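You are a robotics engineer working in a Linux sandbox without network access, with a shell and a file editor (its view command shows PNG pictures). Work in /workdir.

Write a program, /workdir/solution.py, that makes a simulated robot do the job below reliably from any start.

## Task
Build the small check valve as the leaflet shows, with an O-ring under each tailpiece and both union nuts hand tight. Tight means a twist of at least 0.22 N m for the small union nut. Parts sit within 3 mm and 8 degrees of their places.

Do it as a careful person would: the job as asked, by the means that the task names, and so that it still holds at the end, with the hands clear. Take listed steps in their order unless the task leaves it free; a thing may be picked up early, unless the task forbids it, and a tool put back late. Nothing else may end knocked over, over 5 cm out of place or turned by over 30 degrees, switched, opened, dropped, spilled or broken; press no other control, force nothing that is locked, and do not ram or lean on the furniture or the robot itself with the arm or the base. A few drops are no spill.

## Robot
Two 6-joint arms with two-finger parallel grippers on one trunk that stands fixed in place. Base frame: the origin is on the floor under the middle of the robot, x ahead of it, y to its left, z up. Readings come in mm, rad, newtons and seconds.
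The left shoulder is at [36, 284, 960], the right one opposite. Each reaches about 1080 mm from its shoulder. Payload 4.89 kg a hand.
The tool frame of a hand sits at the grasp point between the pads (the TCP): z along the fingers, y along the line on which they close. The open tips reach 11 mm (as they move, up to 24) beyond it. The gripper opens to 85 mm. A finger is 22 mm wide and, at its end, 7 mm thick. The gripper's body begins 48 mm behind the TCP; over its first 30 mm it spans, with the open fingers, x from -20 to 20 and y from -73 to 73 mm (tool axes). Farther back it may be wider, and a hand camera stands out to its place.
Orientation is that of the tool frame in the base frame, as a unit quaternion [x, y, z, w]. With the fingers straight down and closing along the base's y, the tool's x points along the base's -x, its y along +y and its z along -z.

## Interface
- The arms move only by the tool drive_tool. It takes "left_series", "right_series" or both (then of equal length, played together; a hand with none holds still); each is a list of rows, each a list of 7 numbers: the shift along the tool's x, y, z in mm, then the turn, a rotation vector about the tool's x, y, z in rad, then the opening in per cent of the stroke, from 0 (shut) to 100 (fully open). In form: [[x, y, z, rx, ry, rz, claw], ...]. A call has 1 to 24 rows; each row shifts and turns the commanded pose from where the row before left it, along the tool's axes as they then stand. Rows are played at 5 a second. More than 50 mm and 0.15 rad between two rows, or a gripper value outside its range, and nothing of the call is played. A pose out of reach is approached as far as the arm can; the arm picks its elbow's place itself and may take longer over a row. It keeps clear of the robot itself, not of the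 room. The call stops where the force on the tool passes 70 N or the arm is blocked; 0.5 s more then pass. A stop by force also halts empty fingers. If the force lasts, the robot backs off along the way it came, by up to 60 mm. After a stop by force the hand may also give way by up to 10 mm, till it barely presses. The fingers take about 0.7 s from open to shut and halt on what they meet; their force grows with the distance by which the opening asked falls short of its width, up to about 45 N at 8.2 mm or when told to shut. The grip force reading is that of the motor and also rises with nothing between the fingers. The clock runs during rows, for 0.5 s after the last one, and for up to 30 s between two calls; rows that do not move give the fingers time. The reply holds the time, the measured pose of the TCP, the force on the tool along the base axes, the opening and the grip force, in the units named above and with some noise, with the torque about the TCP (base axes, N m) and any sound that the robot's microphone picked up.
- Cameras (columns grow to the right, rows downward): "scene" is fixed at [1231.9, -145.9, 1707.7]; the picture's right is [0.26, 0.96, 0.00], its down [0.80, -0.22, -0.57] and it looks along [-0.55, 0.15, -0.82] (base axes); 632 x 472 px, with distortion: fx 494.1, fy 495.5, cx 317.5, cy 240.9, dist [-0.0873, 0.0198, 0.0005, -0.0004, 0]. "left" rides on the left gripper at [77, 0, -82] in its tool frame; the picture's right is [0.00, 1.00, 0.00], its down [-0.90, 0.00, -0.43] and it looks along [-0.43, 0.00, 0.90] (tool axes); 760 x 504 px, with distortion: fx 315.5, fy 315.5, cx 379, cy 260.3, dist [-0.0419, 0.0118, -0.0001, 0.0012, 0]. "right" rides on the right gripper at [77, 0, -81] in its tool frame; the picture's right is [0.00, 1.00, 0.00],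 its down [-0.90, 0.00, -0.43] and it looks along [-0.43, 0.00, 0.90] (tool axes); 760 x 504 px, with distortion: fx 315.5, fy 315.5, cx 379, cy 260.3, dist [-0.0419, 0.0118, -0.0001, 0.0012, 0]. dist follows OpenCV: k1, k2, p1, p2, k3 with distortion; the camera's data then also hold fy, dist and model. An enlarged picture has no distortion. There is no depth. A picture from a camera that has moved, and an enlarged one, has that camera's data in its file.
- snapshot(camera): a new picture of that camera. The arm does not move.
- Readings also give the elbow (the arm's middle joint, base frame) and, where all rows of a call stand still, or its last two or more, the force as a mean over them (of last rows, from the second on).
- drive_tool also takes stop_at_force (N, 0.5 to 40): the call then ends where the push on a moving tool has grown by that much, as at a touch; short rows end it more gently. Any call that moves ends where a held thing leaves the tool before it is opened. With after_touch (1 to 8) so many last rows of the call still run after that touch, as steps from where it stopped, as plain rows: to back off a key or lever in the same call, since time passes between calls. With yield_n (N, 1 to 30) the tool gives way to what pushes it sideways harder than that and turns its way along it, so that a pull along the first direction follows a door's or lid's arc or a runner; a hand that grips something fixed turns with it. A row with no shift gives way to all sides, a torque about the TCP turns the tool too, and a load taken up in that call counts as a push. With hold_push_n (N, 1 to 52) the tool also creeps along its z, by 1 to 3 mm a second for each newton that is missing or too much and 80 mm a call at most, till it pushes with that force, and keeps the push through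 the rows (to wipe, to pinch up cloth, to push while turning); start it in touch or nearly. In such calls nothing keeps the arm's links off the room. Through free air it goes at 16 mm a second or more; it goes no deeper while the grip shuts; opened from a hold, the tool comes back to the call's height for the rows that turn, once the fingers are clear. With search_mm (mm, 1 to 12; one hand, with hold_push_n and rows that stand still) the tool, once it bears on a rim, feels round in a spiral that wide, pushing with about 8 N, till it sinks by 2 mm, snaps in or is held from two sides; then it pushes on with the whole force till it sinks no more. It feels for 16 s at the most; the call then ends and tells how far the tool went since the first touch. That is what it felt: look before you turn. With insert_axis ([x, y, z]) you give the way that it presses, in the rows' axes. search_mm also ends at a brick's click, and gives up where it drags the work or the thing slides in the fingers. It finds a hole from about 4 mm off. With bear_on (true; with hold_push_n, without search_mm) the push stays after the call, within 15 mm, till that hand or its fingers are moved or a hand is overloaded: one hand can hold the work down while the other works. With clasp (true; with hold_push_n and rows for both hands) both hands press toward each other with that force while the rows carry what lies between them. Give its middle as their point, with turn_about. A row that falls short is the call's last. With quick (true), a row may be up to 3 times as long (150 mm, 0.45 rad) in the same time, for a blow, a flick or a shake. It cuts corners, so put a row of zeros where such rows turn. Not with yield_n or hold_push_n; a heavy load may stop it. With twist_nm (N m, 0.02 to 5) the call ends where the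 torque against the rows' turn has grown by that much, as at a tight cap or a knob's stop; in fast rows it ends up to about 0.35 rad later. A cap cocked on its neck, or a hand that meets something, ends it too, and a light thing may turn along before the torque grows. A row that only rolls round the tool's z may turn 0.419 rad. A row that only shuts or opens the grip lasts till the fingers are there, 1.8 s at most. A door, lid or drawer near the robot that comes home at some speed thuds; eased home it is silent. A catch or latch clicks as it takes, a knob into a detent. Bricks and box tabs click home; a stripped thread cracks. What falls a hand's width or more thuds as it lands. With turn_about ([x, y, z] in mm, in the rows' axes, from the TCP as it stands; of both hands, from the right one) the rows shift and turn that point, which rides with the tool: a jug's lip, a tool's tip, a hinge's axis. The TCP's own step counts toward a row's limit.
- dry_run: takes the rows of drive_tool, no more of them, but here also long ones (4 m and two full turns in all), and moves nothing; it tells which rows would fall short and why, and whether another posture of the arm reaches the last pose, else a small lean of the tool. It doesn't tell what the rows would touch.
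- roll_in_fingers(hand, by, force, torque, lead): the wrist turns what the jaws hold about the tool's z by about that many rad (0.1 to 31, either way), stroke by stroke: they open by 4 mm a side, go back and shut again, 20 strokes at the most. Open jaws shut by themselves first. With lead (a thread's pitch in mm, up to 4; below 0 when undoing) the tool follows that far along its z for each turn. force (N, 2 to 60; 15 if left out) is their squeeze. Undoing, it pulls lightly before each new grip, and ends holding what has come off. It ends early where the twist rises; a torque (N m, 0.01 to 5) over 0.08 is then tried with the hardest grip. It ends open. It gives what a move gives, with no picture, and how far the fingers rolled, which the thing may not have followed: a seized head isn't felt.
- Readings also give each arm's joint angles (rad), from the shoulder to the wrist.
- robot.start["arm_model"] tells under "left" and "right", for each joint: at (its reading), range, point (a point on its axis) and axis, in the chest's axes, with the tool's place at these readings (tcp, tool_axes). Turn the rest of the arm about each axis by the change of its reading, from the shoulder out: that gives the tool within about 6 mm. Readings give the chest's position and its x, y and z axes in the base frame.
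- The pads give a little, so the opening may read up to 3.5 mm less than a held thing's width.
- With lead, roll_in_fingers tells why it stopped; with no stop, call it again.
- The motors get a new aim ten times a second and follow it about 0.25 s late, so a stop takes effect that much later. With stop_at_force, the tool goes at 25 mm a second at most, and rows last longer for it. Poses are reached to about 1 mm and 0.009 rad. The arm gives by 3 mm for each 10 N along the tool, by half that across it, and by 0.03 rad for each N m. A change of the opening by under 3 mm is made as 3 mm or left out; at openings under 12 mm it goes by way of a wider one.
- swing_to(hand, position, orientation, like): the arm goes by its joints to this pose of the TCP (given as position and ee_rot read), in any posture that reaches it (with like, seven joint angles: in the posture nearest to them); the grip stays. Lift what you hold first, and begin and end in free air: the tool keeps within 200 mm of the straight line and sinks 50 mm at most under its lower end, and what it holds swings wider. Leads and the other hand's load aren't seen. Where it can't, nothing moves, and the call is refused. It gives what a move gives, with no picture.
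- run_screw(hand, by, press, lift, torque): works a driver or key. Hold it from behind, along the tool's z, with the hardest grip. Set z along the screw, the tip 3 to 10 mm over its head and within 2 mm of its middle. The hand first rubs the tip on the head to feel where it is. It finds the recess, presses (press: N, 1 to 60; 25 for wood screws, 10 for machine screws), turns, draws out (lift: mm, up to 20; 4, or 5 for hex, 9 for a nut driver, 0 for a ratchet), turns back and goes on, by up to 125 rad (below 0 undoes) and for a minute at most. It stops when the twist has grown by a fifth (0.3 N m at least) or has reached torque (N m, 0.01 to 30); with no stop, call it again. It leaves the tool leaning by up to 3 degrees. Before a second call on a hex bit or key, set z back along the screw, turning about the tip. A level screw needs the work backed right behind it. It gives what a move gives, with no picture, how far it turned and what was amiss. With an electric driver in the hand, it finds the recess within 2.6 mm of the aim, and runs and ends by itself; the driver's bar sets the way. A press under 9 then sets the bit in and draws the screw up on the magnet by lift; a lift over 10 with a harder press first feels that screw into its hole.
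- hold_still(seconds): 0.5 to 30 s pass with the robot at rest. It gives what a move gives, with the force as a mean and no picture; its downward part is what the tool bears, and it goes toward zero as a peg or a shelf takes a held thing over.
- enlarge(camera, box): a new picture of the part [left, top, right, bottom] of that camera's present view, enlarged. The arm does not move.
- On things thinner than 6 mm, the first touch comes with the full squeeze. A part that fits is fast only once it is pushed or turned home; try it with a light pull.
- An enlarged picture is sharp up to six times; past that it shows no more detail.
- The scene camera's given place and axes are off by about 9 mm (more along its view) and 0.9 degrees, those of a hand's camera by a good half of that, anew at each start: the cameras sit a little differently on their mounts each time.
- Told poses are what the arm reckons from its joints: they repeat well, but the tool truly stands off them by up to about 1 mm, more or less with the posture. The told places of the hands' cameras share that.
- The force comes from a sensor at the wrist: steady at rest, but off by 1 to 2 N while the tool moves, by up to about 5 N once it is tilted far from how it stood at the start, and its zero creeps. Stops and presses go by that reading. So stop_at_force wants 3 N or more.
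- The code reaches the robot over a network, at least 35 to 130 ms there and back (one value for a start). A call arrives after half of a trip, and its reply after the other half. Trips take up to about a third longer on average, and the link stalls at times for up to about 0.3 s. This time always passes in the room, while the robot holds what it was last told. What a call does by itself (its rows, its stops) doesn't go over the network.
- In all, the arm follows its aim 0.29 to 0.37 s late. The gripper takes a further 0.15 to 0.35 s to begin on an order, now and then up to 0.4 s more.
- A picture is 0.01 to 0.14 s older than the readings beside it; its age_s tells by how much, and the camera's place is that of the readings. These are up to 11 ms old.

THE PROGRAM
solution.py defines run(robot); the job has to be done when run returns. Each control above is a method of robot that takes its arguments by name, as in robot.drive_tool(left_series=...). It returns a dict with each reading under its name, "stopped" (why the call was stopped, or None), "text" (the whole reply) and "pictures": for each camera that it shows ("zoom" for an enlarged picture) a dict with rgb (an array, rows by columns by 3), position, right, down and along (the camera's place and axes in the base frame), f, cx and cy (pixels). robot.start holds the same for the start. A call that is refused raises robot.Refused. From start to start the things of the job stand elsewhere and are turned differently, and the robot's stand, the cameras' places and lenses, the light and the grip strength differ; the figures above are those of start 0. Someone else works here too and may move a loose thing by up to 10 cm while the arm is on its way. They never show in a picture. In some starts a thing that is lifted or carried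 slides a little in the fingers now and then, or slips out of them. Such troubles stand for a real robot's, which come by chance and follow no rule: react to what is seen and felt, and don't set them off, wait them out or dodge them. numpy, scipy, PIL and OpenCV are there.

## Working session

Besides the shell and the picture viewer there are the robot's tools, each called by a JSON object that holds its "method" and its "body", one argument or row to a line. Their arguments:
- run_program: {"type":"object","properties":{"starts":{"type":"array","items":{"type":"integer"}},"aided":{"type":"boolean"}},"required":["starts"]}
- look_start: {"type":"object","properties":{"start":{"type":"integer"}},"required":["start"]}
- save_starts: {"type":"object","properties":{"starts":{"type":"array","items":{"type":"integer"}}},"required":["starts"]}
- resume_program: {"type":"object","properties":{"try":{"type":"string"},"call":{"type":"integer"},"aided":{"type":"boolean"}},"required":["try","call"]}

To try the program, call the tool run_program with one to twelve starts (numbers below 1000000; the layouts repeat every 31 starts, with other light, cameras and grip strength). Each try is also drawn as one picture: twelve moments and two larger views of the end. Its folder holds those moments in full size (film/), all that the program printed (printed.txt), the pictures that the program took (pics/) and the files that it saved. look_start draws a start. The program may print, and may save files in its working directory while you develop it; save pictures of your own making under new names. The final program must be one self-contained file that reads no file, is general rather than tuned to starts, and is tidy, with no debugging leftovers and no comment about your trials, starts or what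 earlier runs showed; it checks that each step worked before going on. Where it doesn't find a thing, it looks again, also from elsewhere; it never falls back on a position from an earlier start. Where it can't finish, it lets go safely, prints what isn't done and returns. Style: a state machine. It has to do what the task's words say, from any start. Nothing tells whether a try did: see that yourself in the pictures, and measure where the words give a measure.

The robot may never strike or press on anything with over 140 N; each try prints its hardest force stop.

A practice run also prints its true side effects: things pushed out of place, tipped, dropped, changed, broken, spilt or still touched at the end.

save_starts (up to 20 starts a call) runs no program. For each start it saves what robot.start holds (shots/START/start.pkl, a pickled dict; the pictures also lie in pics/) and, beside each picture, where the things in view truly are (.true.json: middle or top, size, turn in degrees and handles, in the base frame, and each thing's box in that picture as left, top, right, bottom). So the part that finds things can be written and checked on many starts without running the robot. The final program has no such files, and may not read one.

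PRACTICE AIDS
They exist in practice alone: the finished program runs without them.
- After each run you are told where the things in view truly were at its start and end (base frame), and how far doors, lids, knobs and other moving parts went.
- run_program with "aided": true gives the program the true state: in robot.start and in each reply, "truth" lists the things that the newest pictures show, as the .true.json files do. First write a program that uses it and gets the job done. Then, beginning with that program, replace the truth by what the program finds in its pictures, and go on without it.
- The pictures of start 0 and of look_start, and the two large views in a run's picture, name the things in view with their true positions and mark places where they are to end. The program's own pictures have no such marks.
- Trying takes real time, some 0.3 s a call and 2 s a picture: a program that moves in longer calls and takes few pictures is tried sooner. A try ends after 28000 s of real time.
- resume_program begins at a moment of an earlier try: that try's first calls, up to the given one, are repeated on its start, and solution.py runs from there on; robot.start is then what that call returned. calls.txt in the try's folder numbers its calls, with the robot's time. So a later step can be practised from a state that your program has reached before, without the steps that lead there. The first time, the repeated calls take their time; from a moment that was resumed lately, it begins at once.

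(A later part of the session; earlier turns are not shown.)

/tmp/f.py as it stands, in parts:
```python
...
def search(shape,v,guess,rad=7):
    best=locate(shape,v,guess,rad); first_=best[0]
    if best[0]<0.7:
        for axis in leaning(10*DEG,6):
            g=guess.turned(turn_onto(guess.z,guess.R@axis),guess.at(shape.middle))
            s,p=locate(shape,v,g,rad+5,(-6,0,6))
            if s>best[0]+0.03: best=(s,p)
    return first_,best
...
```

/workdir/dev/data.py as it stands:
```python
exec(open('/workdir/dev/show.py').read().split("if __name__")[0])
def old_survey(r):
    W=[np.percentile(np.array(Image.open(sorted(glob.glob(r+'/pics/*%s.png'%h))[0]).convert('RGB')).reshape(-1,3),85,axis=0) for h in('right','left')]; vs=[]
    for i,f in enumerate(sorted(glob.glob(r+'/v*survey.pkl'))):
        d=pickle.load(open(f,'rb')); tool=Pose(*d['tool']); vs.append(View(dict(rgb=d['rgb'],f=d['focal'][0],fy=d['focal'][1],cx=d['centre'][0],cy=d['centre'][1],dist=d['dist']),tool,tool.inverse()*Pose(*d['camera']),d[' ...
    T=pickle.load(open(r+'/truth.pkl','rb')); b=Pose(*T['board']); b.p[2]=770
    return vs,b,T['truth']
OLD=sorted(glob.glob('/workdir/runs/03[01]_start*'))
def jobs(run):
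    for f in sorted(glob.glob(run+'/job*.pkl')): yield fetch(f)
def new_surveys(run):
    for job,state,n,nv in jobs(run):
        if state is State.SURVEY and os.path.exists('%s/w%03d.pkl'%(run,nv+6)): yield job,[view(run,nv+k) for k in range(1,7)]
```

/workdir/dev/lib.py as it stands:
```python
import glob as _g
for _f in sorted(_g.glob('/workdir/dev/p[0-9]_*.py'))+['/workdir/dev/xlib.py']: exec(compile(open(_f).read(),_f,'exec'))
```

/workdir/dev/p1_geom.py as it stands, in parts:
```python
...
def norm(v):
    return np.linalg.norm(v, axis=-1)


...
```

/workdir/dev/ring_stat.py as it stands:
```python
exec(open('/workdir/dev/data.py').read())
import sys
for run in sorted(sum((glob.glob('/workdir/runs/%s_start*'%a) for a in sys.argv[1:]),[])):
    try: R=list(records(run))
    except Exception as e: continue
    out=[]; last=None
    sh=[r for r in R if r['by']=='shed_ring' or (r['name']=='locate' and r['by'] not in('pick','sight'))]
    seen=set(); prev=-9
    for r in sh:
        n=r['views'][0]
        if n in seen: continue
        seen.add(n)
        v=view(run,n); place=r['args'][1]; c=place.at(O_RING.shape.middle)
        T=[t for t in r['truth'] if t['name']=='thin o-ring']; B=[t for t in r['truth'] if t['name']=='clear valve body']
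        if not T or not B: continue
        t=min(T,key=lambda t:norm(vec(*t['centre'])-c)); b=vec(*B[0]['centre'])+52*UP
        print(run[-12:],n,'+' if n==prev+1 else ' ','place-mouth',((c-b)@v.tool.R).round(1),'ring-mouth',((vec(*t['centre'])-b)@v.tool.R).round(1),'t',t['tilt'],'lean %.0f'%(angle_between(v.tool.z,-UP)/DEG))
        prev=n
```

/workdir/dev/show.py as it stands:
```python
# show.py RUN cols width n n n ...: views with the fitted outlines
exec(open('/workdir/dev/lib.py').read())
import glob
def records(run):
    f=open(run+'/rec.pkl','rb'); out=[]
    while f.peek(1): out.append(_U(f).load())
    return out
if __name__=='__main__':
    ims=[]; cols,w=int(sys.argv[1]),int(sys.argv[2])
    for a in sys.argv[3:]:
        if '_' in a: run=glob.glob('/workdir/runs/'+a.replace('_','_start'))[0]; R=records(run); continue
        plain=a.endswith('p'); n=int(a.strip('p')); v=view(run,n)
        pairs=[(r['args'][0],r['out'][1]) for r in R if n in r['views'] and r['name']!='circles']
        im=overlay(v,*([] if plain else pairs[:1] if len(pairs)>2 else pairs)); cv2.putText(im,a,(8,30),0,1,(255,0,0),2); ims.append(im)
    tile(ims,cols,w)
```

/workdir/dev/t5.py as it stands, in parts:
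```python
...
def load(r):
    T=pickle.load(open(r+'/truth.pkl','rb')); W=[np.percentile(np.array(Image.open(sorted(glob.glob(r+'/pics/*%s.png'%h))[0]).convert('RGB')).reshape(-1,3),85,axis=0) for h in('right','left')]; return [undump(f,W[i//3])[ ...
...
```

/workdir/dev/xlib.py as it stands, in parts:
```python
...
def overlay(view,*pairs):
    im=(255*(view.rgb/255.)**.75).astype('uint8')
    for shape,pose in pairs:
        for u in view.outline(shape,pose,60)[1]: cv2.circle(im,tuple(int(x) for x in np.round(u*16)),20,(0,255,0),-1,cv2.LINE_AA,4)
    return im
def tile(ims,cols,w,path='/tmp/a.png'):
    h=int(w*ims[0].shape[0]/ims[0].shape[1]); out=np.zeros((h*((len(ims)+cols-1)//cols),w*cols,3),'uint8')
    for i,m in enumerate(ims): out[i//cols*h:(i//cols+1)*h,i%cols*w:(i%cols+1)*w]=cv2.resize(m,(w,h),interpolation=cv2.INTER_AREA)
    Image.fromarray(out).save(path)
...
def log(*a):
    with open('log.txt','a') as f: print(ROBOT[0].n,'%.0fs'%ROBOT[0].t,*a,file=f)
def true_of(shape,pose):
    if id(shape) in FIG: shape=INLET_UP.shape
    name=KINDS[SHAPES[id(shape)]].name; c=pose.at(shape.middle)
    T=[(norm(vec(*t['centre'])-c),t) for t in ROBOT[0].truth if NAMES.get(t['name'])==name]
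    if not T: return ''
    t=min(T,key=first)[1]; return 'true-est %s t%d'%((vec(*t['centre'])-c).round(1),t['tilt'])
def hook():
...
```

```bash
cd /workdir; grep -il "ring" dev/e*.py dev/x_ring.py | tr '\n' ' '; echo; for f in dev/e{7,8,9,10,11,12,13,14,15,16,17,18,19}.py; do echo "--- $f: $(head -c 220 $f | tr '\n' ' ')"; done; cat dev/x_ring.py | head -40; ls runs | cut -c1-3 | uniq -c | awk '{printf "%s:%s ",$2,$1}'
```

```text
dev/e10.py dev/e12.py dev/e17.py dev/e18.py dev/e19.py dev/e3.py dev/e5.py dev/e7.py dev/e8.py dev/e9.py dev/x_ring.py 
--- dev/e7.py: def run(robot):     L,R,S=setup(robot)     rings=[on_axis(c-UP*1.3,UP) for c in tr(S,'thin o-ring')]     goto(R,tool_down(vec(400,-400,1130))); A=L; Y=-.5     S['rings']=[r.p for r in calibrate(A,rings)]     top=mouth(A,
--- dev/e8.py: def run(robot):     robot=Count(robot); L,R,S=setup(robot)     def mark(name): A.rest(1); print('== mark',name,robot.n); save(S,L,R,name=name+'.pkl')     rings=[on_axis(c-UP*1.3,UP) for c in tr(S,'thin o-ring')]     goto
--- dev/e9.py: def run(robot):     robot=Count(robot); L,R,S=setup(robot)     rings=[on_axis(c-UP*1.3,UP) for c in tr(S,'thin o-ring')]     goto(R,tool_down(vec(400,-400,1130))); A=L; Y=-.5     mid=np.mean([r.p for r in rings],0)     d
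--- dev/e10.py: def run(robot):     robot=Count(robot); L,R,S=setup(robot,'/workdir/runs/013_start4/ball.pkl'); A=L     def up(): A.move(A.pose.shifted(UP*(900-A.pose.p[2])))     od=38.6; h=2.6     def where(): return [(t['centre'],t['t
--- dev/e11.py: def run(robot):     robot=Count(robot); L,R,S=setup(robot,'/workdir/runs/013_start4/ball.pkl'); A=L     print(A.pose.p,A.opening,A.width)     def err(tag,g): e=A.pose.inverse()*g; print('  ',tag,A.pose.p-g.p,np.degrees(r
--- dev/e12.py: def run(robot):     robot=Count(robot); L,R,S=setup(robot,'/workdir/runs/013_start4/ball.pkl'); A=L; Y=-.5     def mark(name): A.rest(1); S['top']=top; print('== mark',name,robot.n+107); save(S,L,R,name=name+'.pkl')     
--- dev/e13.py: def run(robot):     robot=Count(robot); L,R,S=setup(robot,'/workdir/runs/019_start4/tail.pkl'); A=L; Y=-.5; top=vec(714.97,61.78,876)     def mark(name): A.rest(1); S['top']=top; print('== mark',name,robot.n+249); save(S
--- dev/e14.py: def side(point,yaw,pitch,up): return Pose(point,axes_from(heading(yaw)*np.cos(pitch)-UP*np.sin(pitch),UP*up)) def run(robot):     robot=Count(robot); L,R,S=setup(robot,'/workdir/runs/021_start4/nut_on.pkl'); A=L; H=R; to
--- dev/e15.py: def side(point,yaw,pitch,up): return Pose(point,axes_from(heading(yaw)*np.cos(pitch)-UP*np.sin(pitch),UP*up)) def run(robot):     robot=Count(robot); L,R,S=setup(robot,'/workdir/runs/021_start4/nut_on.pkl'); A=L; H=R; to
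--- dev/e16.py: def run(robot):     robot=Count(robot); L,R,S=setup(robot,'/workdir/runs/019_start4/carrier.pkl'); A=L; top=S['top']     def st(tag): print(tag,'t',A.readings['t'],'tip',A.pose.at(fingertip(A.width)*UP)-top,A.force,A.mom
--- dev/e17.py: def run(robot):     robot=Count(robot); L,R,S=setup(robot,'/workdir/runs/019_start4/seal.pkl'); A=L; top=S['top']; Y=-.5; sp=(2,2,0)     def mark(name): A.rest(1); S['top']=top; print('== mark',name,robot.n+133); save(S,
--- dev/e18.py: def run(robot):     robot=Count(robot); L,R,S=setup(robot,'/workdir/runs/026_start4/tight.pkl'); A=L; H=R; hb=Pose(*S['hb']); Y=-.5; sp=(2,2,0)     def mark(name): A.rest(1); S['top']=top; print('== mark',name,robot.n+33
--- dev/e19.py: def calib(B,arm,rings):     mid=np.mean([r.p for r in rings],0); seen=[]; s=np.sign(arm.chain.base[1])     views=[(0,25,330),(-s*1.4,25,235),(0,49,260),(0,-8,250),(s*1.4,25,235),(0,26,168)]     for k,(az,sl,d) in enumera

def run(robot):
    hook(); ROBOT[0]=r=Count(robot); rng=np.random.default_rng(int(abs(robot.start['left_position'][0]*977+robot.start['right_position'][1]*131)))
    job=Job(r); merit,board=find_board([a.look() for a in job.arms]); bench=Bench(board,job.arms); arm=job.arms[int(board.p[1]<0)]
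    bench.make_way_for(arm); h=calibrate(bench,arm); bench.board=bench.board.shifted(h)
    bench.clutter=bench.clutter[:1]
    stands=bench.board.at(RING_STANDS+STAND_HEIGHT*UP)
    def T(p): return [(np.round(vec(*t['centre'])-p).tolist(),t['tilt']) for t in r.truth if t['name']=='thin o-ring' and norm(vec(*t['centre'])-p)<45]
    def grasp(mid,az,th,d):
        y=heading(az); R0=np.column_stack([np.cross(y,-UP),y,-UP]); sgn=1
        if R0[:,0]@heading(arm.facing(mid)+np.pi/2*arm.outward)>0: R0=R0@rot(UP*np.pi); sgn=-1
        if th==0:
            R=R0@rot(X*10*DEG*-sgn); 
            if R[:,2]@y>0: R=R0@rot(X*10*DEG*sgn)
            return Pose(mid+16*y+R[:,2]*(d-fingertip(12)),R)
        R=R0@rot(Y*th*DEG); t=np.tan(th*DEG)
        half=(d/t+d*t)/2; rad=18-(16.7-np.sqrt(16.7**2-half**2))/2
        corner=mid+rad*y-d*UP-R0[:,0]*(d/t-d*t)/2
        return Pose(corner-R@vec(-11,0,fingertip(8)),R)
    variants=[(45,3),(30,3),(20,3),(30,2.2),(45,2.2),(20,2.2),(12,2.6)]
    for i,stand in enumerate(stands):
        ring=Thing(O_RING,on_axis(stand,UP)); arm.grip(12); inspect(bench,arm,ring); ring.pose=on_axis(ring.pose.p,UP); home=ring.middle.copy()
        for th,d in [variants[k] for k in rng.permutation(len(variants))]+[(0,2.6)]*3*i:
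            try:
                for _ in range(30):
                    az=rng.uniform(-45,45)*DEG+np.pi*rng.integers(2); tool=grasp(ring.middle,az,th,d)
                    if bench.access(arm,tool,12,25,dots(bench.clutter))>2 and tool.z@heading(arm.facing(home))>-0.35: break
                assert th==0 or tool.R[2,0]>0
                bench.travel(arm,tool.shifted(25*UP)); arm.rest(1)
                share,seen=locate(O_RING.shape,arm.look(ring.middle,40),ring.pose,8,firmness=(1,10))
                if share<.6 or angle_between(seen.z,UP)>.15: print('lost',share,T(home)); break
                tool=grasp(ring.middle,az,th,d)
                arm.move(tool.shifted(8*UP),speed=40,exact=True); arm.move(tool,speed=20,exact=True); dz=(arm.pose.p-tool.p)[2]
                h0=arm.pose.inverse()*ring.pose
                arm.grip(0); w=arm.width
                arm.follow([arm.pose.shifted(25*UP)],40); arm.rest(10)
                seen=sight(arm,O_RING.shape,arm.pose*h0); tr=T(home+25*UP)
                if not seen or arm.width<1.5: print((th,d),'MISSED',w,arm.width,T(home)); arm.grip(12); inspect(bench,arm,ring); continue
                h=arm.pose.inverse()*seen; mid=h.at(O_RING.shape.middle); w2=arm.width
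                s='%s dz %.1f w %.1f %.1f d %s tilt %.0f (true %s)'%((th,d),dz,w,w2,(seen.at(O_RING.shape.middle)-(arm.pose*h0).at(O_RING.shape.middle)).round(1),angle_between(seen.z,UP)/DEG,tr[0][1] if tr else '')
002:1 003:1 004:1 005:1 006:1 007:1 008:1 009:1 010:1 011:1 012:1 013:1 014:1 015:1 016:1 017:1 018:1 019:1 020:1 021:1 022:1 023:1 024:1 025:1 026:1 027:1 028:1 029:1 030:2 031:6 032:2 033:2 034:1 035:1 036:4 037:12 038:4 039:3 040:12 041:6 042:1 043:1 044:1 045:12 046:12 
```

```bash
cd /workdir; sed -n 1,140p dev/p2_vision.py
```

```text
# ---------------------------------------------------------------- shapes of the parts and the hand

class Shape:
    """A turned part. Each outline lists (radius, height[, fillet]) anticlockwise, from the part's foot.

    A tint is a measure of colour that is higher in the part than in whatever lies beside it.
    Of a clear part only the silhouette counts as an edge.
    """

    def __init__(self, colour, *outlines, tint=None, clear=False, sphere=False):
        self.colour, self.tint, self.clear, self.sphere, self._sketches = colour, tint, clear, sphere, {}
        self.outlines, polygons = outlines, [self._rounded(outline) for outline in outlines]
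        sides = [np.roll(polygon, -1, 0) - polygon for polygon in polygons]
        normals = [unit(side[:, ::-1] * (1, -1)) for side in sides]
        self.corners, self.sides, self.after = (np.concatenate(each) for each in (polygons, sides, normals))
        self.before = np.concatenate([np.roll(normal, 1, 0) for normal in normals])
        self.radius, self.base, self.height = self.corners[:, 0].max(), self.corners[:, 1].min(), np.ptp(self.corners[:, 1])
        self.middle = (self.base + self.height / 2) * UP
        self.flip = Pose(2 * self.middle, np.diag([1.0, -1.0, -1.0]))
        self.size = np.hypot(2 * self.radius, self.height)
        solid = np.zeros((int(self.height * 10) + 20, int(self.radius * 10) + 10), np.uint8)
        for polygon in polygons:
            cv2.fillPoly(solid, [np.round((polygon + (0, 1 - self.base)) * 160).astype(np.int32)], 1, shift=4)
        self.solid = cv2.erode(solid, np.ones((5, 5))) > 0
        levels = np.linspace(0.2, self.height - 0.2, int(self.height / 5) + 2)
        radii = [np.nonzero(solid[int(10 * z + 10)])[0].max(initial=0) / 10 for z in levels]
        self.hull = np.array([r * heading(turn) + (self.base + z) * UP for r, z in zip(radii, levels)
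                              for turn in np.linspace(0, 2 * np.pi, int(self.radius * 1.3), endpoint=False)])

    @staticmethod
    def _rounded(outline):
        points = []
        for i, (r, z, *fillet) in enumerate(outline):
            corner = vec(r, z)
            back, on = (unit(vec(*outline[j % len(outline)][:2]) - corner) for j in (i - 1, i + 1))
            arc = np.linspace(0, np.pi / 2, 7)
            points += ([corner + 0.999 * fillet[0] * (back * (1 - np.sin(t)) + on * (1 - np.cos(t))) for t in arc]
                       if fillet else [corner])
        return np.array(points)

    def edges(self, eye, count=48):
        """Points, directions and outward normals of the creases and outlines that the eye sees (part's frame)."""
        turn = (np.arange(count) + 0.5) * 2 * np.pi / count
        outward = eye[0] * np.cos(turn) + eye[1] * np.sin(turn) - self.corners[:, :1]
        upward = eye[2] - self.corners[:, 1:]
        a, b = (n[:, :1] * outward + n[:, 1:] * upward for n in (self.before, self.after))
        sharp = ((self.before * self.after).sum(1) < 0.75)[:, None]
        i, j = np.nonzero(((a * b < 0) | (sharp & (a > 0) & (b > 0))) & (self.corners[:, :1] > 0.1))
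        places, turns, ways = [self.corners[i]], [turn[j]], [np.c_[-np.sin(turn[j]), np.cos(turn[j]), 0 * j]]
        outs = [self.before[i] + self.after[i]]
        for k in np.nonzero((norm(self.sides) > 3.2) & (abs(self.after[:, 0]) > 0.9))[0]:
            (r, z), side = self.corners[k], self.sides[k]
            cosine = (r - self.after[k, 1] / self.after[k, 0] * (eye[2] - z)) / max(norm(eye[:2]), 1e-6)
            if abs(cosine) < 1:
                n = int(norm(side) / 2)
                for g in bearing(eye) + np.arccos(cosine) * vec(1, -1):
                    places.append(self.corners[k] + (np.arange(n)[:, None] + 0.5) / n * side)
                    turns.append(np.full(n, g))
                    outs.append(np.tile(self.after[k], (n, 1)))
                    ways.append(np.tile(unit(side[0] * heading(g) + side[1] * UP), (n, 1)))
        places, turns, ways, outs = (np.concatenate(each) for each in (places, turns, ways, outs))
        points, outs = (np.c_[v[:, 0] * np.cos(turns), v[:, 0] * np.sin(turns), v[:, 1]] for v in (places, outs))
        steps = np.arange(-self.size if self.clear else 0.6, self.size, 0.8)
        sight = points[:, None] + unit(eye - points)[:, None] * steps[:, None]
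        row = np.clip(((sight[..., 2] - self.base) * 10 + 10.5).astype(int), 0, len(self.solid) - 1)
        column = np.minimum((np.hypot(sight[..., 0], sight[..., 1]) * 10 + 0.5).astype(int), self.solid.shape[1] - 1)
        seen = ~self.solid[row, column].any(1)
        return points[seen], ways[seen], outs[seen]

    def sketch(self, eye):
        """The edges as a far eye in about that direction sees them; quick."""
        eye = eye - self.middle
        slant = round(angle_between(eye, UP) / 0.1)
        if slant not in self._sketches:
            far = self.middle + 380 * vec(np.sin(0.1 * slant), 0, np.cos(0.1 * slant))
            edges = np.array(self.edges(far, 36))
            self._sketches[slant] = edges[:, np.linspace(0, edges.shape[1] - 1, min(80, edges.shape[1])).astype(int)]
        return self._sketches[slant] @ rot(UP * bearing(eye)).T


def band(inner, outer, low, high, fillet=None):
    extra = (fillet,) if fillet else ()
    return [(r, z, *extra) for r, z in ((inner, low), (outer, low), (outer, high), (inner, high))]


def darkness(rgb):
    return rgb @ np.float32([-0.58, -0.58, -0.58])


def redness(rgb):
    return rgb @ np.float32([0.8, -0.6, -0.3])


def warmth(rgb):
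    return rgb @ np.float32([0.7, 0, -0.7])


def purpleness(rgb):
    return np.minimum(rgb @ np.float32([200, -500, 300]) / (rgb[..., 1] + 25), 70)


CAMERA_AXES = axes_from(vec(-0.43, 0, 0.903), vec(0, 1, 0))
CAMERA_MOUNT = Pose(vec(76.6, 0, -82), CAMERA_AXES)
STROKE = 85.0


def fingertip(width):
    """How far the fingertips reach beyond the TCP at this opening."""
    return np.sqrt(57.1 ** 2 - (width / 2 - 5.5) ** 2) - 33.0


def hand_boxes(width):
    """Lowest and highest corners of boxes round the pads, their backs and links, the palm and the camera."""
    y, z = width / 2, fingertip(width)
    one = np.array([[(-11, y, z - 38), (11, y + 7.5, z)],
                    [(-8, y + 7, z - 40), (8, y + 13.5, z - 6)],
                    [(-19, y, z - 70), (19, y + 35, z - 38)]])
    other = one.copy()
    other[:, :, 1] = -one[:, ::-1, 1]
    return np.r_[one, other, [[(-20, -73, -100), (20, 73, -48)], [(-38, -38, -150), (38, 38, -94)],
                              [(30, -20, -125), (99, 20, -80)], [(-55, -18, -120), (-30, 18, -83)]]]


# ---------------------------------------------------------------- pictures

WHITE_LEVEL = 170


def has_colour(image, colour):
    """Where a white-balanced image shows this colour."""
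    r, g, b = np.moveaxis(image / WHITE_LEVEL, -1, 0)
    tests = {"purple": lambda: (b - g > 0.1 * g + 0.02) & (r > 0.93 * g),
             "orange": lambda: (r > 1.6 * g) & (g > 1.15 * b),
             "white": lambda: (g > 0.42) & (abs(r - b) < 0.28 * g),
             "grey": lambda: (g < 0.62) & (abs(r - b) < 0.13),
             "black": lambda: g < 0.5,
             "white or purple": lambda: tests["white"]() | tests["purple"]()}
    return tests[colour]()
```

```bash
cd /workdir; cat dev/e10.py | cut -c1-260; for r in runs/01[3-8]_start4; do echo $r; head -c 900 $r/printed.txt | cut -c1-200; done 2>/dev/null | head -70
```

```text
def run(robot):
    robot=Count(robot); L,R,S=setup(robot,'/workdir/runs/013_start4/ball.pkl'); A=L
    def up(): A.move(A.pose.shifted(UP*(900-A.pose.p[2])))
    od=38.6; h=2.6
    def where(): return [(t['centre'],t['tilt']) for t in A.readings['truth'] if 'o-ring' in t['name'] and norm(vec(*t['centre'])[:2]-c[:2])<35]
    for i,cases in enumerate((((35,-4),(34,-4),(33,-4),(31,-4),(35,-2.5),(34,-2.5),(35,-1.5),(35,-1.5)),((0,.3),(0,.3),(3,.3)))):
      c=vec(*S['rings'][i])
      for w,dz in cases:
        g=tool_down(c+UP*(fingertip(w)+dz)+(vec(16,0,0) if w<10 else 0),-1.57); op=od+10 if w>10 else 14
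        A.grip(op); goto(A,g.shifted(UP*30)); A.move(g.shifted(UP*15),exact=True); A.move(g,speed=50,exact=True)
        A.grip(w); A.rest(2); say(A,'ring %d %.1f'%(w,dz)); dump('ring'+str(w),A.look(c+UP*h/2,od/2+6))
        A.follow([g.shifted(UP*20)],speed=20); A.rest(10); W=where(); print('   up %.1f'%(A.pose.p[2]-g.p[2]),A.width,A.squeeze,W); dump('ring'+str(w)+'up',A.look(c+UP*(20+h/2),od/2+6))
        if W and W[0][0][2]>790: A.follow([g],speed=20)
        A.grip(op); A.follow([g.shifted(UP*30)]); W=where(); print('   end',W)
        if not W or W[0][1]>3: break
        c[:2]=W[0][0][:2]
      up()
runs/013_start4
left calib [-0.63 -0.44 -6.02] [-0.02  0.31  0.08] [464.63  84.84 778.73 464.65  -0.18 778.89] rms 0.10890015407554636 12
 mouth 0.88 [717.45  62.9  872.4 ] [array([ 0.45, -0.5 ]), array([ 0.35, -0.4 ]), array([0. , 0.2])]
   singles [array([ 0.28,  0.17, -0.53]), array([ 0.12, -0.2 , -0.13])]
cage share 0.78 2 [745.77 -19.26 796.19] [-0.07 -0.15] guess [746. -19. 796.]
 gripped left t 73.3 p [745.5 -18.8 832.2] F [ 0.2 -0.2 -0.5] M [0.01 0.03 0.01] w 27.5 g 38.9
 in hand cage share 0.83 [-0.36 -0.12 36.28] [ 0.38 -0.03] expected [-0.55  0.08 36.01] [-0.05 -0.01] w 27.5 g 38.9
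 in hand cage share 0.86 [-0.36 -0.12 36.3 ] [ 0.36 -0.05] expected [-0.36 -0.12 36.28] [ 0.38 -0.03] w 27.5 g 39.0
None
cage in left t 86.7 p [716.5  62.9 899.2] F [ 0.2  0.  -0.6] M [0.02 0.   0.02] w 27.5 g 38.8
[ -1.28   0.24 -34.5 ]
   text: 
   truth [('body', [717.0, 63.0, 823.0], 0), ('cage', [716.0, 63.0, 
runs/014_start4
seal 26 left t 168.0 p [794.8 -10.3 802.6] F [0.1 0.5 0.4] M [-0.05  0.01  0.02] w 26.2 g 0.5
   up [ 0.2  0.3 -0.4] 25.9 0.0 [[795.0, -10.0, 781.0]]
seal 25 left t 190.0 p [794.3 -10.5 803.5] F [-0.5  0.1 -0.3] M [-0.01 -0.08  0.01] w 25.6 g 1.9
   up [-0.3 -0.2 -0.8] 25.6 0.6 [[795.0, -10.0, 785.0]]
seal 24 left t 211.9 p [795.   -9.5 802.4] F [ 0.   0.1 -0.2] M [-0.01  0.    0.01] w 25.3 g 1.2
   up [-0.4  0.1 -0.7] 25.0 1.3 [[795.0, -10.0, 787.0]]
seal 22 left t 233.8 p [795.4 -10.5 803. ] F [0.1 0.4 0.1] M [-0.07  0.04  0.01] w 22.7 g 3.2
   up [-0.6 -0.2 -0.3] 22.7 3.2 [[795.0, -9.0, 785.0]]
seal 19 left t 256.0 p [795.5 -10.  804.3] F [ 0.1 -0.1  0.9] M [-0.04 -0.05  0.02] w 20.5 g 5.0
   up [-0.4  0.  -0.9] 20.5 5.7 [[794.0, -10.0, 784.0]]
ring 37 left t 282.8 p [464.9  84.  802.4] F [0.3 0.1 0.5] M [-0.01  0.04  0.  ] w 37.1 g 0.2
   up [-0.1 -0.1  0. ] 37.1 1.0 [[464.0, 86.0, 7
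runs/015_start4
[734.2  93.1 980.2] 32.0 32.0
   move [0.5 0.6 0.4] [ 0.03  0.11 -0.17] 159.2 None
   rest [0.4 0.5 0.6] [ 0.03  0.11 -0.17] 160.2 None
   rest5 [0.4 0.5 0.6] [ 0.03  0.11 -0.17] 161.9 None
   corr [-0.1 -0.4 -0.4] [ 0.03  0.11 -0.17] 162.8 None
   corr [-0.1 -0.4 -0.4] [0.03 0.11 0.41] 163.8 None
   corr [0.4 0.6 0.6] [ 0.03  0.11 -0.31] 164.7 None
   corr [-0.9  0.  -0.5] [ 0.03  0.11 -0.17] 165.7 None
   grip [-0.9  0.  -0.5] [0.03 0.11 0.41] 167.3 None
   grip [-0.9  0.  -0.5] [0.03 0.11 0.41] 168.6 None
   hold [-0.9  0.  -0.5] [0.03 0.11 0.41] 170.2 None
   down5 [0.7 0.1 0.9] [-0.11 -0.44 -0.17] 172.0 None
   down5 [ 0.2  0.  -0.7] [ 0.03  0.11 -0.17] 173.9 None
   move [-0.3 -0.1  0.2] [-0.    0.26 -0.39] 176.8 None
   rest [-0.4 -0.1  0.2] [-0.    0.26 -0.23] 177.8 None
   rest5 [-0.4 -0.1  0.2] [-0.    0.26 -0.23] 179.5 None
   corr [ 0.1 -0.5  0. ] [ 0.06 -0.41  0.13] 180.5 No
runs/016_start4
seal 24 left t 163.1 p [794.6 -10.2 802.6] F [0.1 0.3 0.1] M [-0.05  0.01  0.01] w 25.0 g 1.5
   err [-0.2   0.1  -0.13]
   up [-0.5  0.2 -0.4] 25.0 2.0 [([794.0, -10.0, 791.0], 0)]
ring 37 left t 185.0 p [464.6  84.8 800.3] F [-0.3  0.4  0. ] M [-0.05 -0.04  0.02] w 37.8 g 1.1
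   err [-0.03 -0.04  0.47]
   up [ 0.  -0.1 -0.8] 37.1 0.3 [([465.0, 85.0, 780.0], 0)]
ring 36 left t 198.3 p [464.6  84.9 799.6] F [-0.4  0.1  0.1] M [ 0.02 -0.04  0.01] w 36.8 g 0.5
   err [-0.03  0.06 -0.35]
   up [ 0.1  0.2 -0.7] 36.5 0.0 [([464.0, 85.0, 780.0], 0)]
ring 35 left t 211.7 p [464.6  84.9 799.8] F [0.1 0.4 0.2] M [-0.05  0.02  0.01] w 35.5 g 0.6
   err [-0.03  0.06 -0.26]
   up [-0.2 -0.4 -1. ] 35.5 0.5 [([464.0, 85.0, 790.0], 0)]
ring 33 left t 224.9 p [464.8  84.7 800.3] F [-0.1  0.1  0.6] M [-0.01 -0.01  0.01] w 33.9 g 0.4
   err [ 0.17 -0.14  0.04]
   up [-0.1 -0.3 -0.5] 33.6 0.0 [([465.0, 85.
runs/017_start4
   ?? call 1 left joints allow a turn about the tool's z of: [4.189, -1.745]
   ?? call 2 left joints allow a turn about the tool's z of: [1.92, -4.189]
   ?? call 3 left joints allow a turn about the tool's z of: [1.92, -4.189]
   ?? call 4 left joints allow a turn about the tool's z of: [1.92, -4.189]
   ?? call 5 left joints allow a turn about the tool's z of: [1.92, -4.189]
   ?? call 6 left joints allow a turn about the tool's z of: [1.92, -4.189]
   ?? call 7 left joints allow a turn about the tool's z of: [1.92, -4.189]
ring 30 left t 164.0 p [464.5  84.5 800.7] F [-0.2  0.3  0.4] M [-0.04 -0.03  0.  ] w 30.7 g 1.3
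   ?? call 9 left joints allow a turn about the tool's z of: [1.92, -4.189]
```

```bash
cd /workdir; for r in $(grep -l "== CENTRE" runs/*/log.txt); do echo $r; grep -B4 -A5 "== CENTRE" $r | sed 's/  */ /g;s/true-est/T/' | grep -v "circles\|^--" | cut -c1-130 | awk '!s[$0]++' | grep -v "O_RING.* 0\.[0-7]"; done | head -70
```

```text
runs/042_start65/log.txt
478 806s measure O_RING [108, 109] 1.00 [724.2 -93.3 903.2] d [ 4.2 -3.2 -0.2] [-0.3 -0.1] T [-1.2 -0.7 -0.5] t0
478 806s measure O_RING [108, 109] 0.99 [724.2 -93.3 903.2] d [ 3.9 -2.5 -0.2] [-0.4 -0.2] T [-1.2 -0.7 -0.5] t0
478 806s measure O_RING [108, 109] 1.00 [724.2 -93.3 903.2] d [ 3.2 -2.2 -0.2] [-0.4 -0.2] T [-1.2 -0.7 -0.5] t0
478 806s measure O_RING [108, 109] 1.00 [724.2 -93.3 903.2] d [ 2.5 -2.5 -0.2] [-0.5 -0.3] T [-1.2 -0.7 -0.5] t0
478 806s == CENTRE O-ring
485 821s !! thud
486 823s == CHECK O-ring
runs/043_start68/log.txt
553 945s measure O_RING [122, 123] 0.92 [691.2 -6.2 903.9] d [1.6 2.4 0.8] [ 1.4 -0.2] T [-0.3 -0.8 -1.3] t0
553 945s measure O_RING [122, 123] 0.92 [691.2 -6.2 903.9] d [1.3 3.1 0.8] [ 1.5 -0.2] T [-0.3 -0.8 -1.3] t0
553 945s measure O_RING [122, 123] 0.92 [691.2 -6.2 903.9] d [0.6 3.4 0.8] [ 1.4 -0.2] T [-0.3 -0.8 -1.2] t0
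553 945s measure O_RING [122, 123] 0.92 [691.2 -6.2 903.9] d [-0.1 3.1 0.8] [ 1.4 -0.2] T [-0.2 -0.8 -1.3] t0
553 945s == CENTRE O-ring
560 958s == CHECK O-ring
566 966s == PRESS O-ring
570 974s !! stopped in row 15 (left hand): the force on the tool changed by as muc snap
570 974s feel press True short [ 0.3 -0.2 4.2] at [690.9 -8.8 926.5] w 27.9
runs/045_start104/log.txt
508 838s == CENTRE O-ring
513 847s == CHECK O-ring
runs/045_start93/log.txt
564 973s measure O_RING [127, 128] 0.99 [696.2 -8.8 903.1] d [ 6.4 1.2 -0.1] [-1.5 0.9] T [-0.2 -0.2 -0.4] t0
564 973s measure O_RING [127, 128] 0.99 [696.2 -8.8 903.1] d [ 6.1 1.9 -0.1] [-1.6 1.2] T [-0.2 -0.2 -0.4] t0
564 973s measure O_RING [127, 128] 0.99 [696.2 -8.8 903.1] d [ 5.4 2.2 -0.1] [-1.5 0.9] T [-0.2 -0.2 -0.4] t0
564 973s measure O_RING [127, 128] 0.99 [696.2 -8.8 903.1] d [ 4.7 1.9 -0.1] [-1.6 0.9] T [-0.2 -0.2 -0.4] t0
564 973s == CENTRE O-ring
569 983s == CHECK O-ring
575 991s == PRESS O-ring
579 1000s !! stopped in row 15 (left hand): the force on the tool changed by as muc snap
579 1000s feel press True short [0.5 0.1 4.4] at [691.1 -10. 926.7] w 28.4
runs/045_start97/log.txt
264 415s == CENTRE O-ring
269 427s == CHECK O-ring
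275 435s == PRESS O-ring
279 444s !! stopped in row 15 (right hand): the force on the tool changed by as mu snap
279 444s feel press True short [-0. 0.4 3.8] at [718.4 63.2 899.1] w 27.6
```

```bash
cd /workdir; tail -n +41 dev/x_ring.py | cut -c1-250; grep -h "RES place" runs/046_*/log.txt | awk '{$1="";$2="";$3="";$4=""; print}' | sed 's/  */ /g' | awk '$5>5.8' | column -c 200 | head -40
```

```text
                goal=Pose(home+3*UP-tool.R@mid,tool.R); arm.move(goal,speed=30,exact=True); exp=arm.pose.at(mid)-3*UP
                arm.grip(12); arm.move(arm.pose.shifted(25*UP),speed=60); arm.rest(1)
                v=arm.look(home+8*UP,42); sh,p=locate(O_RING.shape,v,on_axis(exp-O_RING.shape.middle,UP),7,firmness=(1,10))
                tr=T(home)
                if tr and tr[0][0][2]>10:
                    arm.move(goal.shifted(3.3*unit((tool.p-home)@tool.R[:,1]*tool.R[:,1])),speed=30,exact=True); t0=r.t
                    for k in range(12):
                        arm.rest(20); arm.look(home,30); tr=T(home)
                        if tr[0][0][2]<1.2: break
                    print(s,'STUCK for %.0f s'%(r.t-t0),tr); arm.move(arm.pose.shifted(25*UP),speed=60)
                else: print(s,'-> %.2f'%sh,((p.at(O_RING.shape.middle)-exp)@np.c_[heading(az),heading(az+np.pi/2)]).round(1))
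                inspect(bench,arm,ring); ring.pose=on_axis(np.r_[ring.middle[:2],home[2]]-O_RING.shape.middle,UP)
            except Setback as e: print('setback',e); breakbash: column: command not found
```

```bash
cd /workdir; grep -h "RES place" runs/046_*/log.txt | sed 's/  */ /g;s/\[ /[/' | cut -d' ' -f5- | awk '$5>5.5' | sed 's/shut //' | paste - - - | head -30; grep -c "shed" runs/046_*/log.txt | tr '\n' ' ' | sed 's/runs.046_start//g;s/.log.txt//g'; python3 dev/ring_stat.py 046 2>&1 | sed 's/  */ /g;s/_start/_/;s/place-mouth/P/;s/ring-mouth/R/' | grep -c "+"
```

```text
1 0.0 w 6.4 [-0.5 -1.3 1.2] 0	2 0.0 w 6.4 [0.1 -0. 1.2] 0	6 0.0 w 5.9 [0. 0.7 1.2] 0
7 3.5 w 5.9 [0.4 0.6 0.2] 0	1 0.0 w 6.4 [0.1 0.1 1.4] 0	2 3.5 w 6.1 [0.7 0.2 1.4] 0
4 3.5 w 6.1 [0.1 0.6 1.4] 0	1 3.5 w 6.4 [-0. 0.2 0.8] 0	3 0.0 w 6.4 [-0.3 0.3 0.8] 0
7 0.0 w 5.6 [-0.9 -0.5 2.8] 13	1 0.0 w 6.3 [-0.3 -0.4 1.5] 0	3 3.5 w 5.9 [0.5 -0.1 1.5] 0
5 3.5 w 6.3 [0.5 -0.5 1.5] 0	1 0.0 w 6.5 [-1.6 -1.4 1. ] 0	3 3.5 w 6.1 [0. 0.6 1. ] 0
4 3.5 w 6.5 [0.4 -0.1 1. ] 0	1 0.0 w 6.4 [-0.1 -0.1 0.3] 0	3 3.5 w 6.4 [-0.6 0.3 0.3] 0
2 3.5 w 6.3 [-1.3 -1.1 1. ] 0	4 3.5 w 6.0 [-0.3 -0. 1. ] 0	1 3.5 w 6.4 [-0.2 -1.2 1.2] 0
3 3.5 w 6.4 [0. 0.2 3.2] 8	1 0.0 w 6.5 [0.1 -0.3 1.3] 0	4 0.0 w 6.5 [0.2 -0.6 1.3] 0
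5 3.5 w 6.5 [1.1 0.1 1.3] 0	1 0.0 w 6.3 [-0.1 -1.1 1.1] 0	4 3.5 w 5.6 [-1.7 1.3 1.1] 0
5 3.5 w 5.9 [-0.3 0.3 1.1] 0	6 0.0 w 6.3 [0.1 0.5 1.1] 0	1 0.0 w 6.3 [-0.4 0.3 1.3] 0
4 0.0 w 6.3 [-0.9 -1.4 1.3] 0	5 3.5 w 5.7 [-0.3 0.1 1.3] 0	
127:0 128:14 131:8 134:10 135:8 136:8 138:8 158:6 159:6 162:10 165:18 166:8 2
```

```bash
cd /workdir; grep -h " shed " runs/045_start{93,97,104,100,105}/log.txt | sed 's/  */ /g;s/\[ /[/g;s/true-est/T/;s/O_RING//' | cut -d' ' -f4- | cut -c1-100; echo; python3 - <<'EOF'
import glob,re,collections,numpy as np
D=collections.defaultdict(list)
for f in glob.glob('/workdir/runs/04[0-6]_*/log.txt'):
    seen={}
    for l in open(f):
        m=re.search(r' sight (\w+) (\d+) ([\d.]+) .*true-est \[(.*?)\]',l)
        if m:
            e=np.linalg.norm(np.array(m[4].split(),float)); k=(m[1],m[2]); s=float(m[3])
            if k not in seen or s>seen[k][0]+.05: seen[k]=(s,e)
    for (k,n),v in seen.items(): D[k].append(v)
for k,v in D.items():
    v=np.array(v); g=v[v[:,1]<3,0]; print(k,len(g),np.percentile(g,[0,2,10,50]).round(2),'bad',[(round(a,2),round(b)) for a,b in v[v[:,1]>=3]][:14])
EOF
```

```text
 89 0.94 d(tool) [0.2 0.2 3.2] [-1.6 -8.6] w 12.1 T [0.4 -0.9 0.4] t0
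 89 0.64 d(tool) [1.8 4.1 6.3] [-0.3 -4.5] w 12.1 T [1.7 -1.8 -3.1] t0
 126 0.96 d(tool) [-4.4 -0.6 2.2] [1. -9.7] w 12.1 T [0.1 -0.2 -0.4] t0
 126 0.56 d(tool) [0.6 3.9 1.5] [-4.8 -12.8] w 12.1 T [5.8 0.6 -7.9] t0
 68 1.00 d(tool) [-0.6 -5. 2.6] [-0.3 -11.2] w 12.0 T [0.5 0.4 0.3] t0
 68 0.69 d(tool) [4.4 3.1 0.7] [-3.7 -15.4] w 12.0 T [5.6 -4.5 -9.4] t0
 121 0.93 d(tool) [0.1 0.7 3. ] [3.6 -12.1] w 12.0 T [0.1 0.6 -0.6] t0
 121 0.95 d(tool) [-0.4 5.3 10.7] [3.6 -12.2] w 12.0 T [0.1 0.6 -0.6] t0
 81 0.89 d(tool) [0.5 1.6 2.5] [-0.1 -11.5] w 12.0 T [1.5 -0.1 0.1] t0
 81 0.67 d(tool) [2.7 6.1 5.3] [-1.3 -7.2] w 12.0 T [3.8 -0.6 -4.1] t0
 118 0.67 d(tool) [-2.2 -0.8 1.7] [3.4 -11.5] w 12.0 T [1.8 0.3 -1. ] t0
 118 0.54 d(tool) [0.6 5.4 3.5] [-1.9 -14. ] w 12.0 T [5.6 -0.8 -6.8] t0
 72 0.92 d(tool) [-0.2 1.7 3. ] [1.2 -11.1] w 12.0 T [-0.6 1.1 -0. ] t0
 72 0.61 d(tool) [3.4 6.5 5.4] [-1.9 -8.3] w 12.0 T [2.4 -0.7 -5.5] t0
 109 0.95 d(tool) [0.4 0.3 2.6] [-1.2 -8.4] w 12.0 T [0.1 0.5 0.2] t0
 109 0.69 d(tool) [4.1 4.9 5.1] [-2.3 -12.1] w 12.0 T [4. 1.4 -4.5] t0
 72 0.95 d(tool) [0.2 0.6 3.1] [-1.1 -10.5] w 12.1 T [0.3 -1.2 0.7] t0
 72 0.49 d(tool) [2.3 4.5 6.1] [-1.1 -7.1] w 12.1 T [2. -2.5 -3.8] t0
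 109 0.90 d(tool) [0.2 1.2 2.6] [0.8 -11.5] w 12.1 T [0.2 -0.4 -0.3] t0
 109 0.75 d(tool) [3.5 5.6 5.5] [0.1 -14.4] w 12.1 T [3.7 -0.1 -4.6] t0

CAGE 50 [0.77 0.79 0.79 0.82] bad []
BALL 49 [0.6  0.65 0.71 0.82] bad []
SEAL 46 [0.97 0.98 0.98 1.  ] bad [(np.float64(0.35), 36)]
CARRIER 47 [0.84 0.89 0.91 0.93] bad []
O_RING 250 [0.67 0.92 0.97 1.  ] bad [(np.float64(0.3), 136), (np.float64(0.93), 4), (np.float64(0.93), 4), (np.float64(0.89), 5), (np.float64(0.91), 5), (np.float64(1.0), 4), (np.float64(0.11), 53), (np.float64(0.56), 14), (np.float64(0.88), 7), (np.float64(0.85), 7), (np.float64(0.12), 100), (np.float64(0.67), 4), (np.float64(0.74), 7), (np.float64(0.18), 89)]
TAILPIECE 79 [0.63 0.64 0.66 0.71] bad [(np.float64(0.75), 3)]
NUT 299 [0.46 0.52 0.55 0.63] bad [(np.float64(0.67), 11), (np.float64(0.36), 14), (np.float64(0.46), 16)]
FIG 81 [0.43 0.45 0.48 0.56] bad [(np.float64(0.54), 3)]
```

```bash
cd /workdir; grep -E "^(47[89]|48[0-7]) " runs/042_start65/calls.txt | tr '\n' ';'; echo; grep -E "^(50[89]|51[0-4]) " runs/045_start104/calls.txt | tr '\n' ';'; echo;  grep -E "^(56[4-9]) " runs/045_start93/calls.txt | tr '\n' ';'; python3 dev/show.py 3 500 045_104 118p 119p 120p 121p 122p 042_65 109p
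```

```text
478 806.3 s enlarge;479 808.7 s drive_tool;480 814.3 s drive_tool;481 815.6 s drive_tool;482 817.5 s drive_tool;483 818.5 s drive_tool;484 819.4 s drive_tool;485 821.3 s drive_tool;486 823.2 s drive_tool;487 824.8 s drive_tool;
508 838.2 s enlarge;509 840.8 s drive_tool;510 842.2 s drive_tool;511 844.1 s drive_tool;512 845.8 s drive_tool;513 847.4 s drive_tool;514 848.9 s drive_tool;
564 973.2 s enlarge;565 975.5 s drive_tool;566 977.0 s drive_tool;567 979.0 s drive_tool;568 980.9 s drive_tool;569 982.9 s drive_tool;
```

View /tmp/a.png

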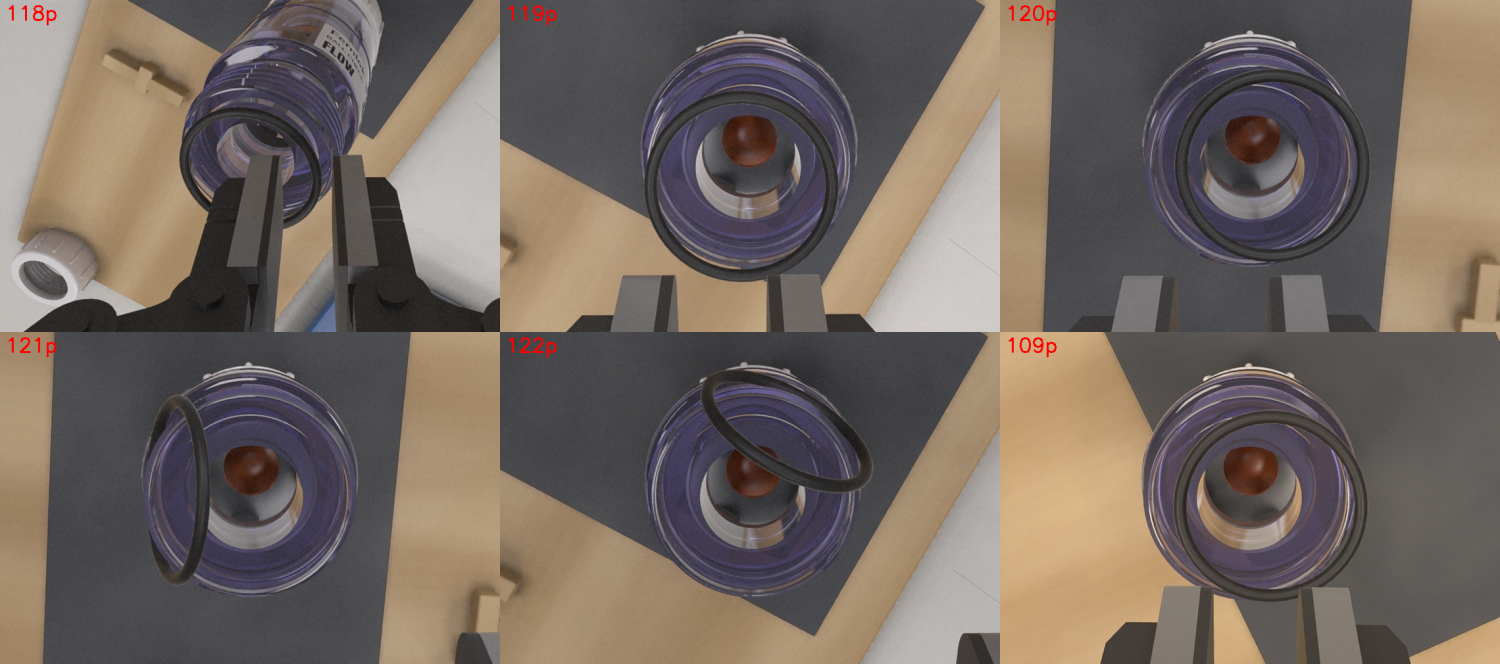

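```bash
cd /workdir; ls runs/046_start127/film | head -20 | tr '\n' ' '; python3 - <<'EOF'
exec(open('/workdir/dev/data.py').read())
run='/workdir/runs/046_start127'
S=list(new_surveys(run)); job,vs=S[1]
f=sorted(glob.glob(run+'/film/*'))[-1]
ims=[overlay(v) for v in vs[:6]]
tile(ims,3,520)
print(job.bench.board.p,[v.tool.p.round() for v in vs])
import json
for t in json.load(open(glob.glob('/workdir/shots/*/*scene*.true.json')[0]))if 0 else []: print(t)
EOF
ls shots | tr '\n' ' '; ls shots/0
```

```text
00_0s.png 01_19s.png 02_45s.png 03_61s.png 04_78s.png 05_103s.png 06_127s.png 07_163s.png 08_197s.png 09_233s.png 10_293s.png 11_333s.png [ 749.96 -109.98  770.42] [array([586., -60., 996.]), array([802., -17., 983.]), array([890.,  -4., 959.]), array([ 593., -137., 1002.]), array([ 792., -138., 1001.]), array([ 904., -143.,  987.])]
0 1 10 11 12 13 14 15 3 4 5 6 7 8 9 pics
start.pkl
```

View /tmp/a.png

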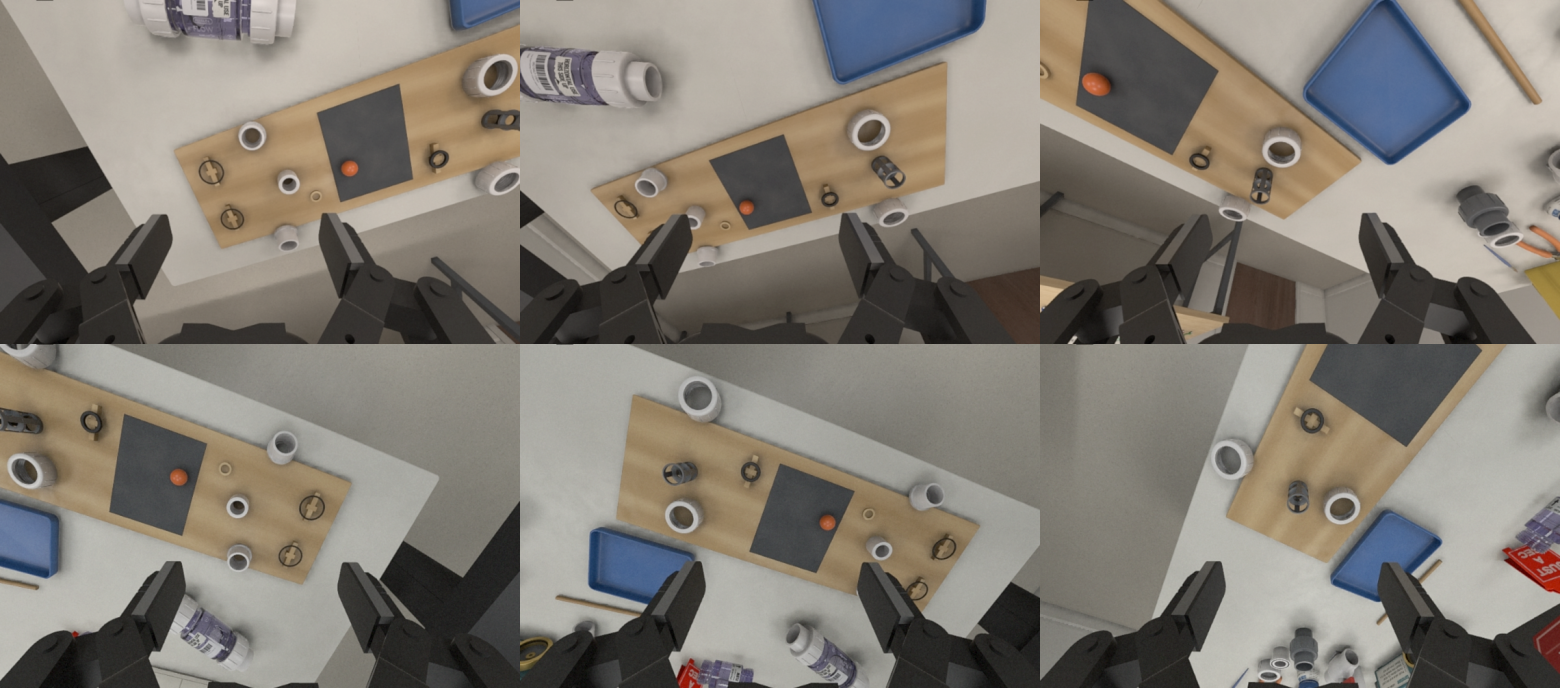

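```bash
cd /workdir; cat dev/ed.py; sed -n 141,331p dev/p2_vision.py | grep -n "def locate" -A32 | cut -c1-140
```

```text
def sub(path,old,new,count=1):
    path='/workdir/dev/'+path if not path.startswith('/') else path
    import glob; path=glob.glob(path+'*')[0] if not path.endswith('.py') else path
    s=open(path).read(); assert old in s,(path,old); open(path,'w').write(s.replace(old,new,count))
144:def locate(shape, view, pose, radius, depths=(0,), **options):
145-    """Looks for the part within radius of the pose, also that much nearer or farther, and fits it."""
146-    sight = unit(pose.at(shape.middle) - view.camera.p)
147-    starts = sorted((slide(shape, view, pose.shifted(depth * sight), radius) for depth in depths), key=first)
148-    return max((fit(shape, [view], start, **options) for _, start in starts[-2:]), key=first)
149-
150-
151-def triangulate(eyes, points, slack=0.02):
152-    """The point nearest to all sight lines; along each line its own guess counts a little."""
153-    holds = [np.eye(3) - (1 - slack) * np.outer(*[unit(point - eye)] * 2) for eye, point in zip(eyes, points)]
154-    return np.linalg.solve(sum(holds), sum(hold @ point for hold, point in zip(holds, points)))
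155-
156-
157-def measure(shape, views, guess, radius):
158-    """The part's pose from pictures of different sides, within radius of a guess: (share of edges found, pose)."""
159-    found = [locate(shape, view, guess, radius, reaches=(3, 2))[1] for view in views]
160-    middle = triangulate([view.camera.p for view in views], [pose.at(shape.middle) for pose in found])
161-    return fit(shape, views, guess.shifted(middle - guess.at(shape.middle)), reaches=(4, 3, 2, 1.2, 0.7, 0.4, 0.3))
162-
163-
164-def find_circles(views, circles, frame, span):
165-    """Shifts the frame in its plane, by up to span, onto these (radius, height) circles. Gives (merit, frame).
166-
167-    Clear plastic is full of mirrored edges; only its true creases are whole circles in every picture.
168-    """
169-    turn = np.arange(72) * np.pi / 36
170-    ring = np.c_[np.cos(turn), np.sin(turn), 0 * turn]
171-    points = np.concatenate([r * ring + z * UP for r, z in circles])
172-    ways = np.tile(np.cross(UP, ring), (len(circles), 1))
173-    fields, step = [view.creases() for view in views], 0.2
174-    for _ in range(3):
175-        offsets = np.array(list(itertools.product(np.arange(-span, span + step / 2, step), repeat=2)))
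176-        merit = np.zeros(len(offsets))
```

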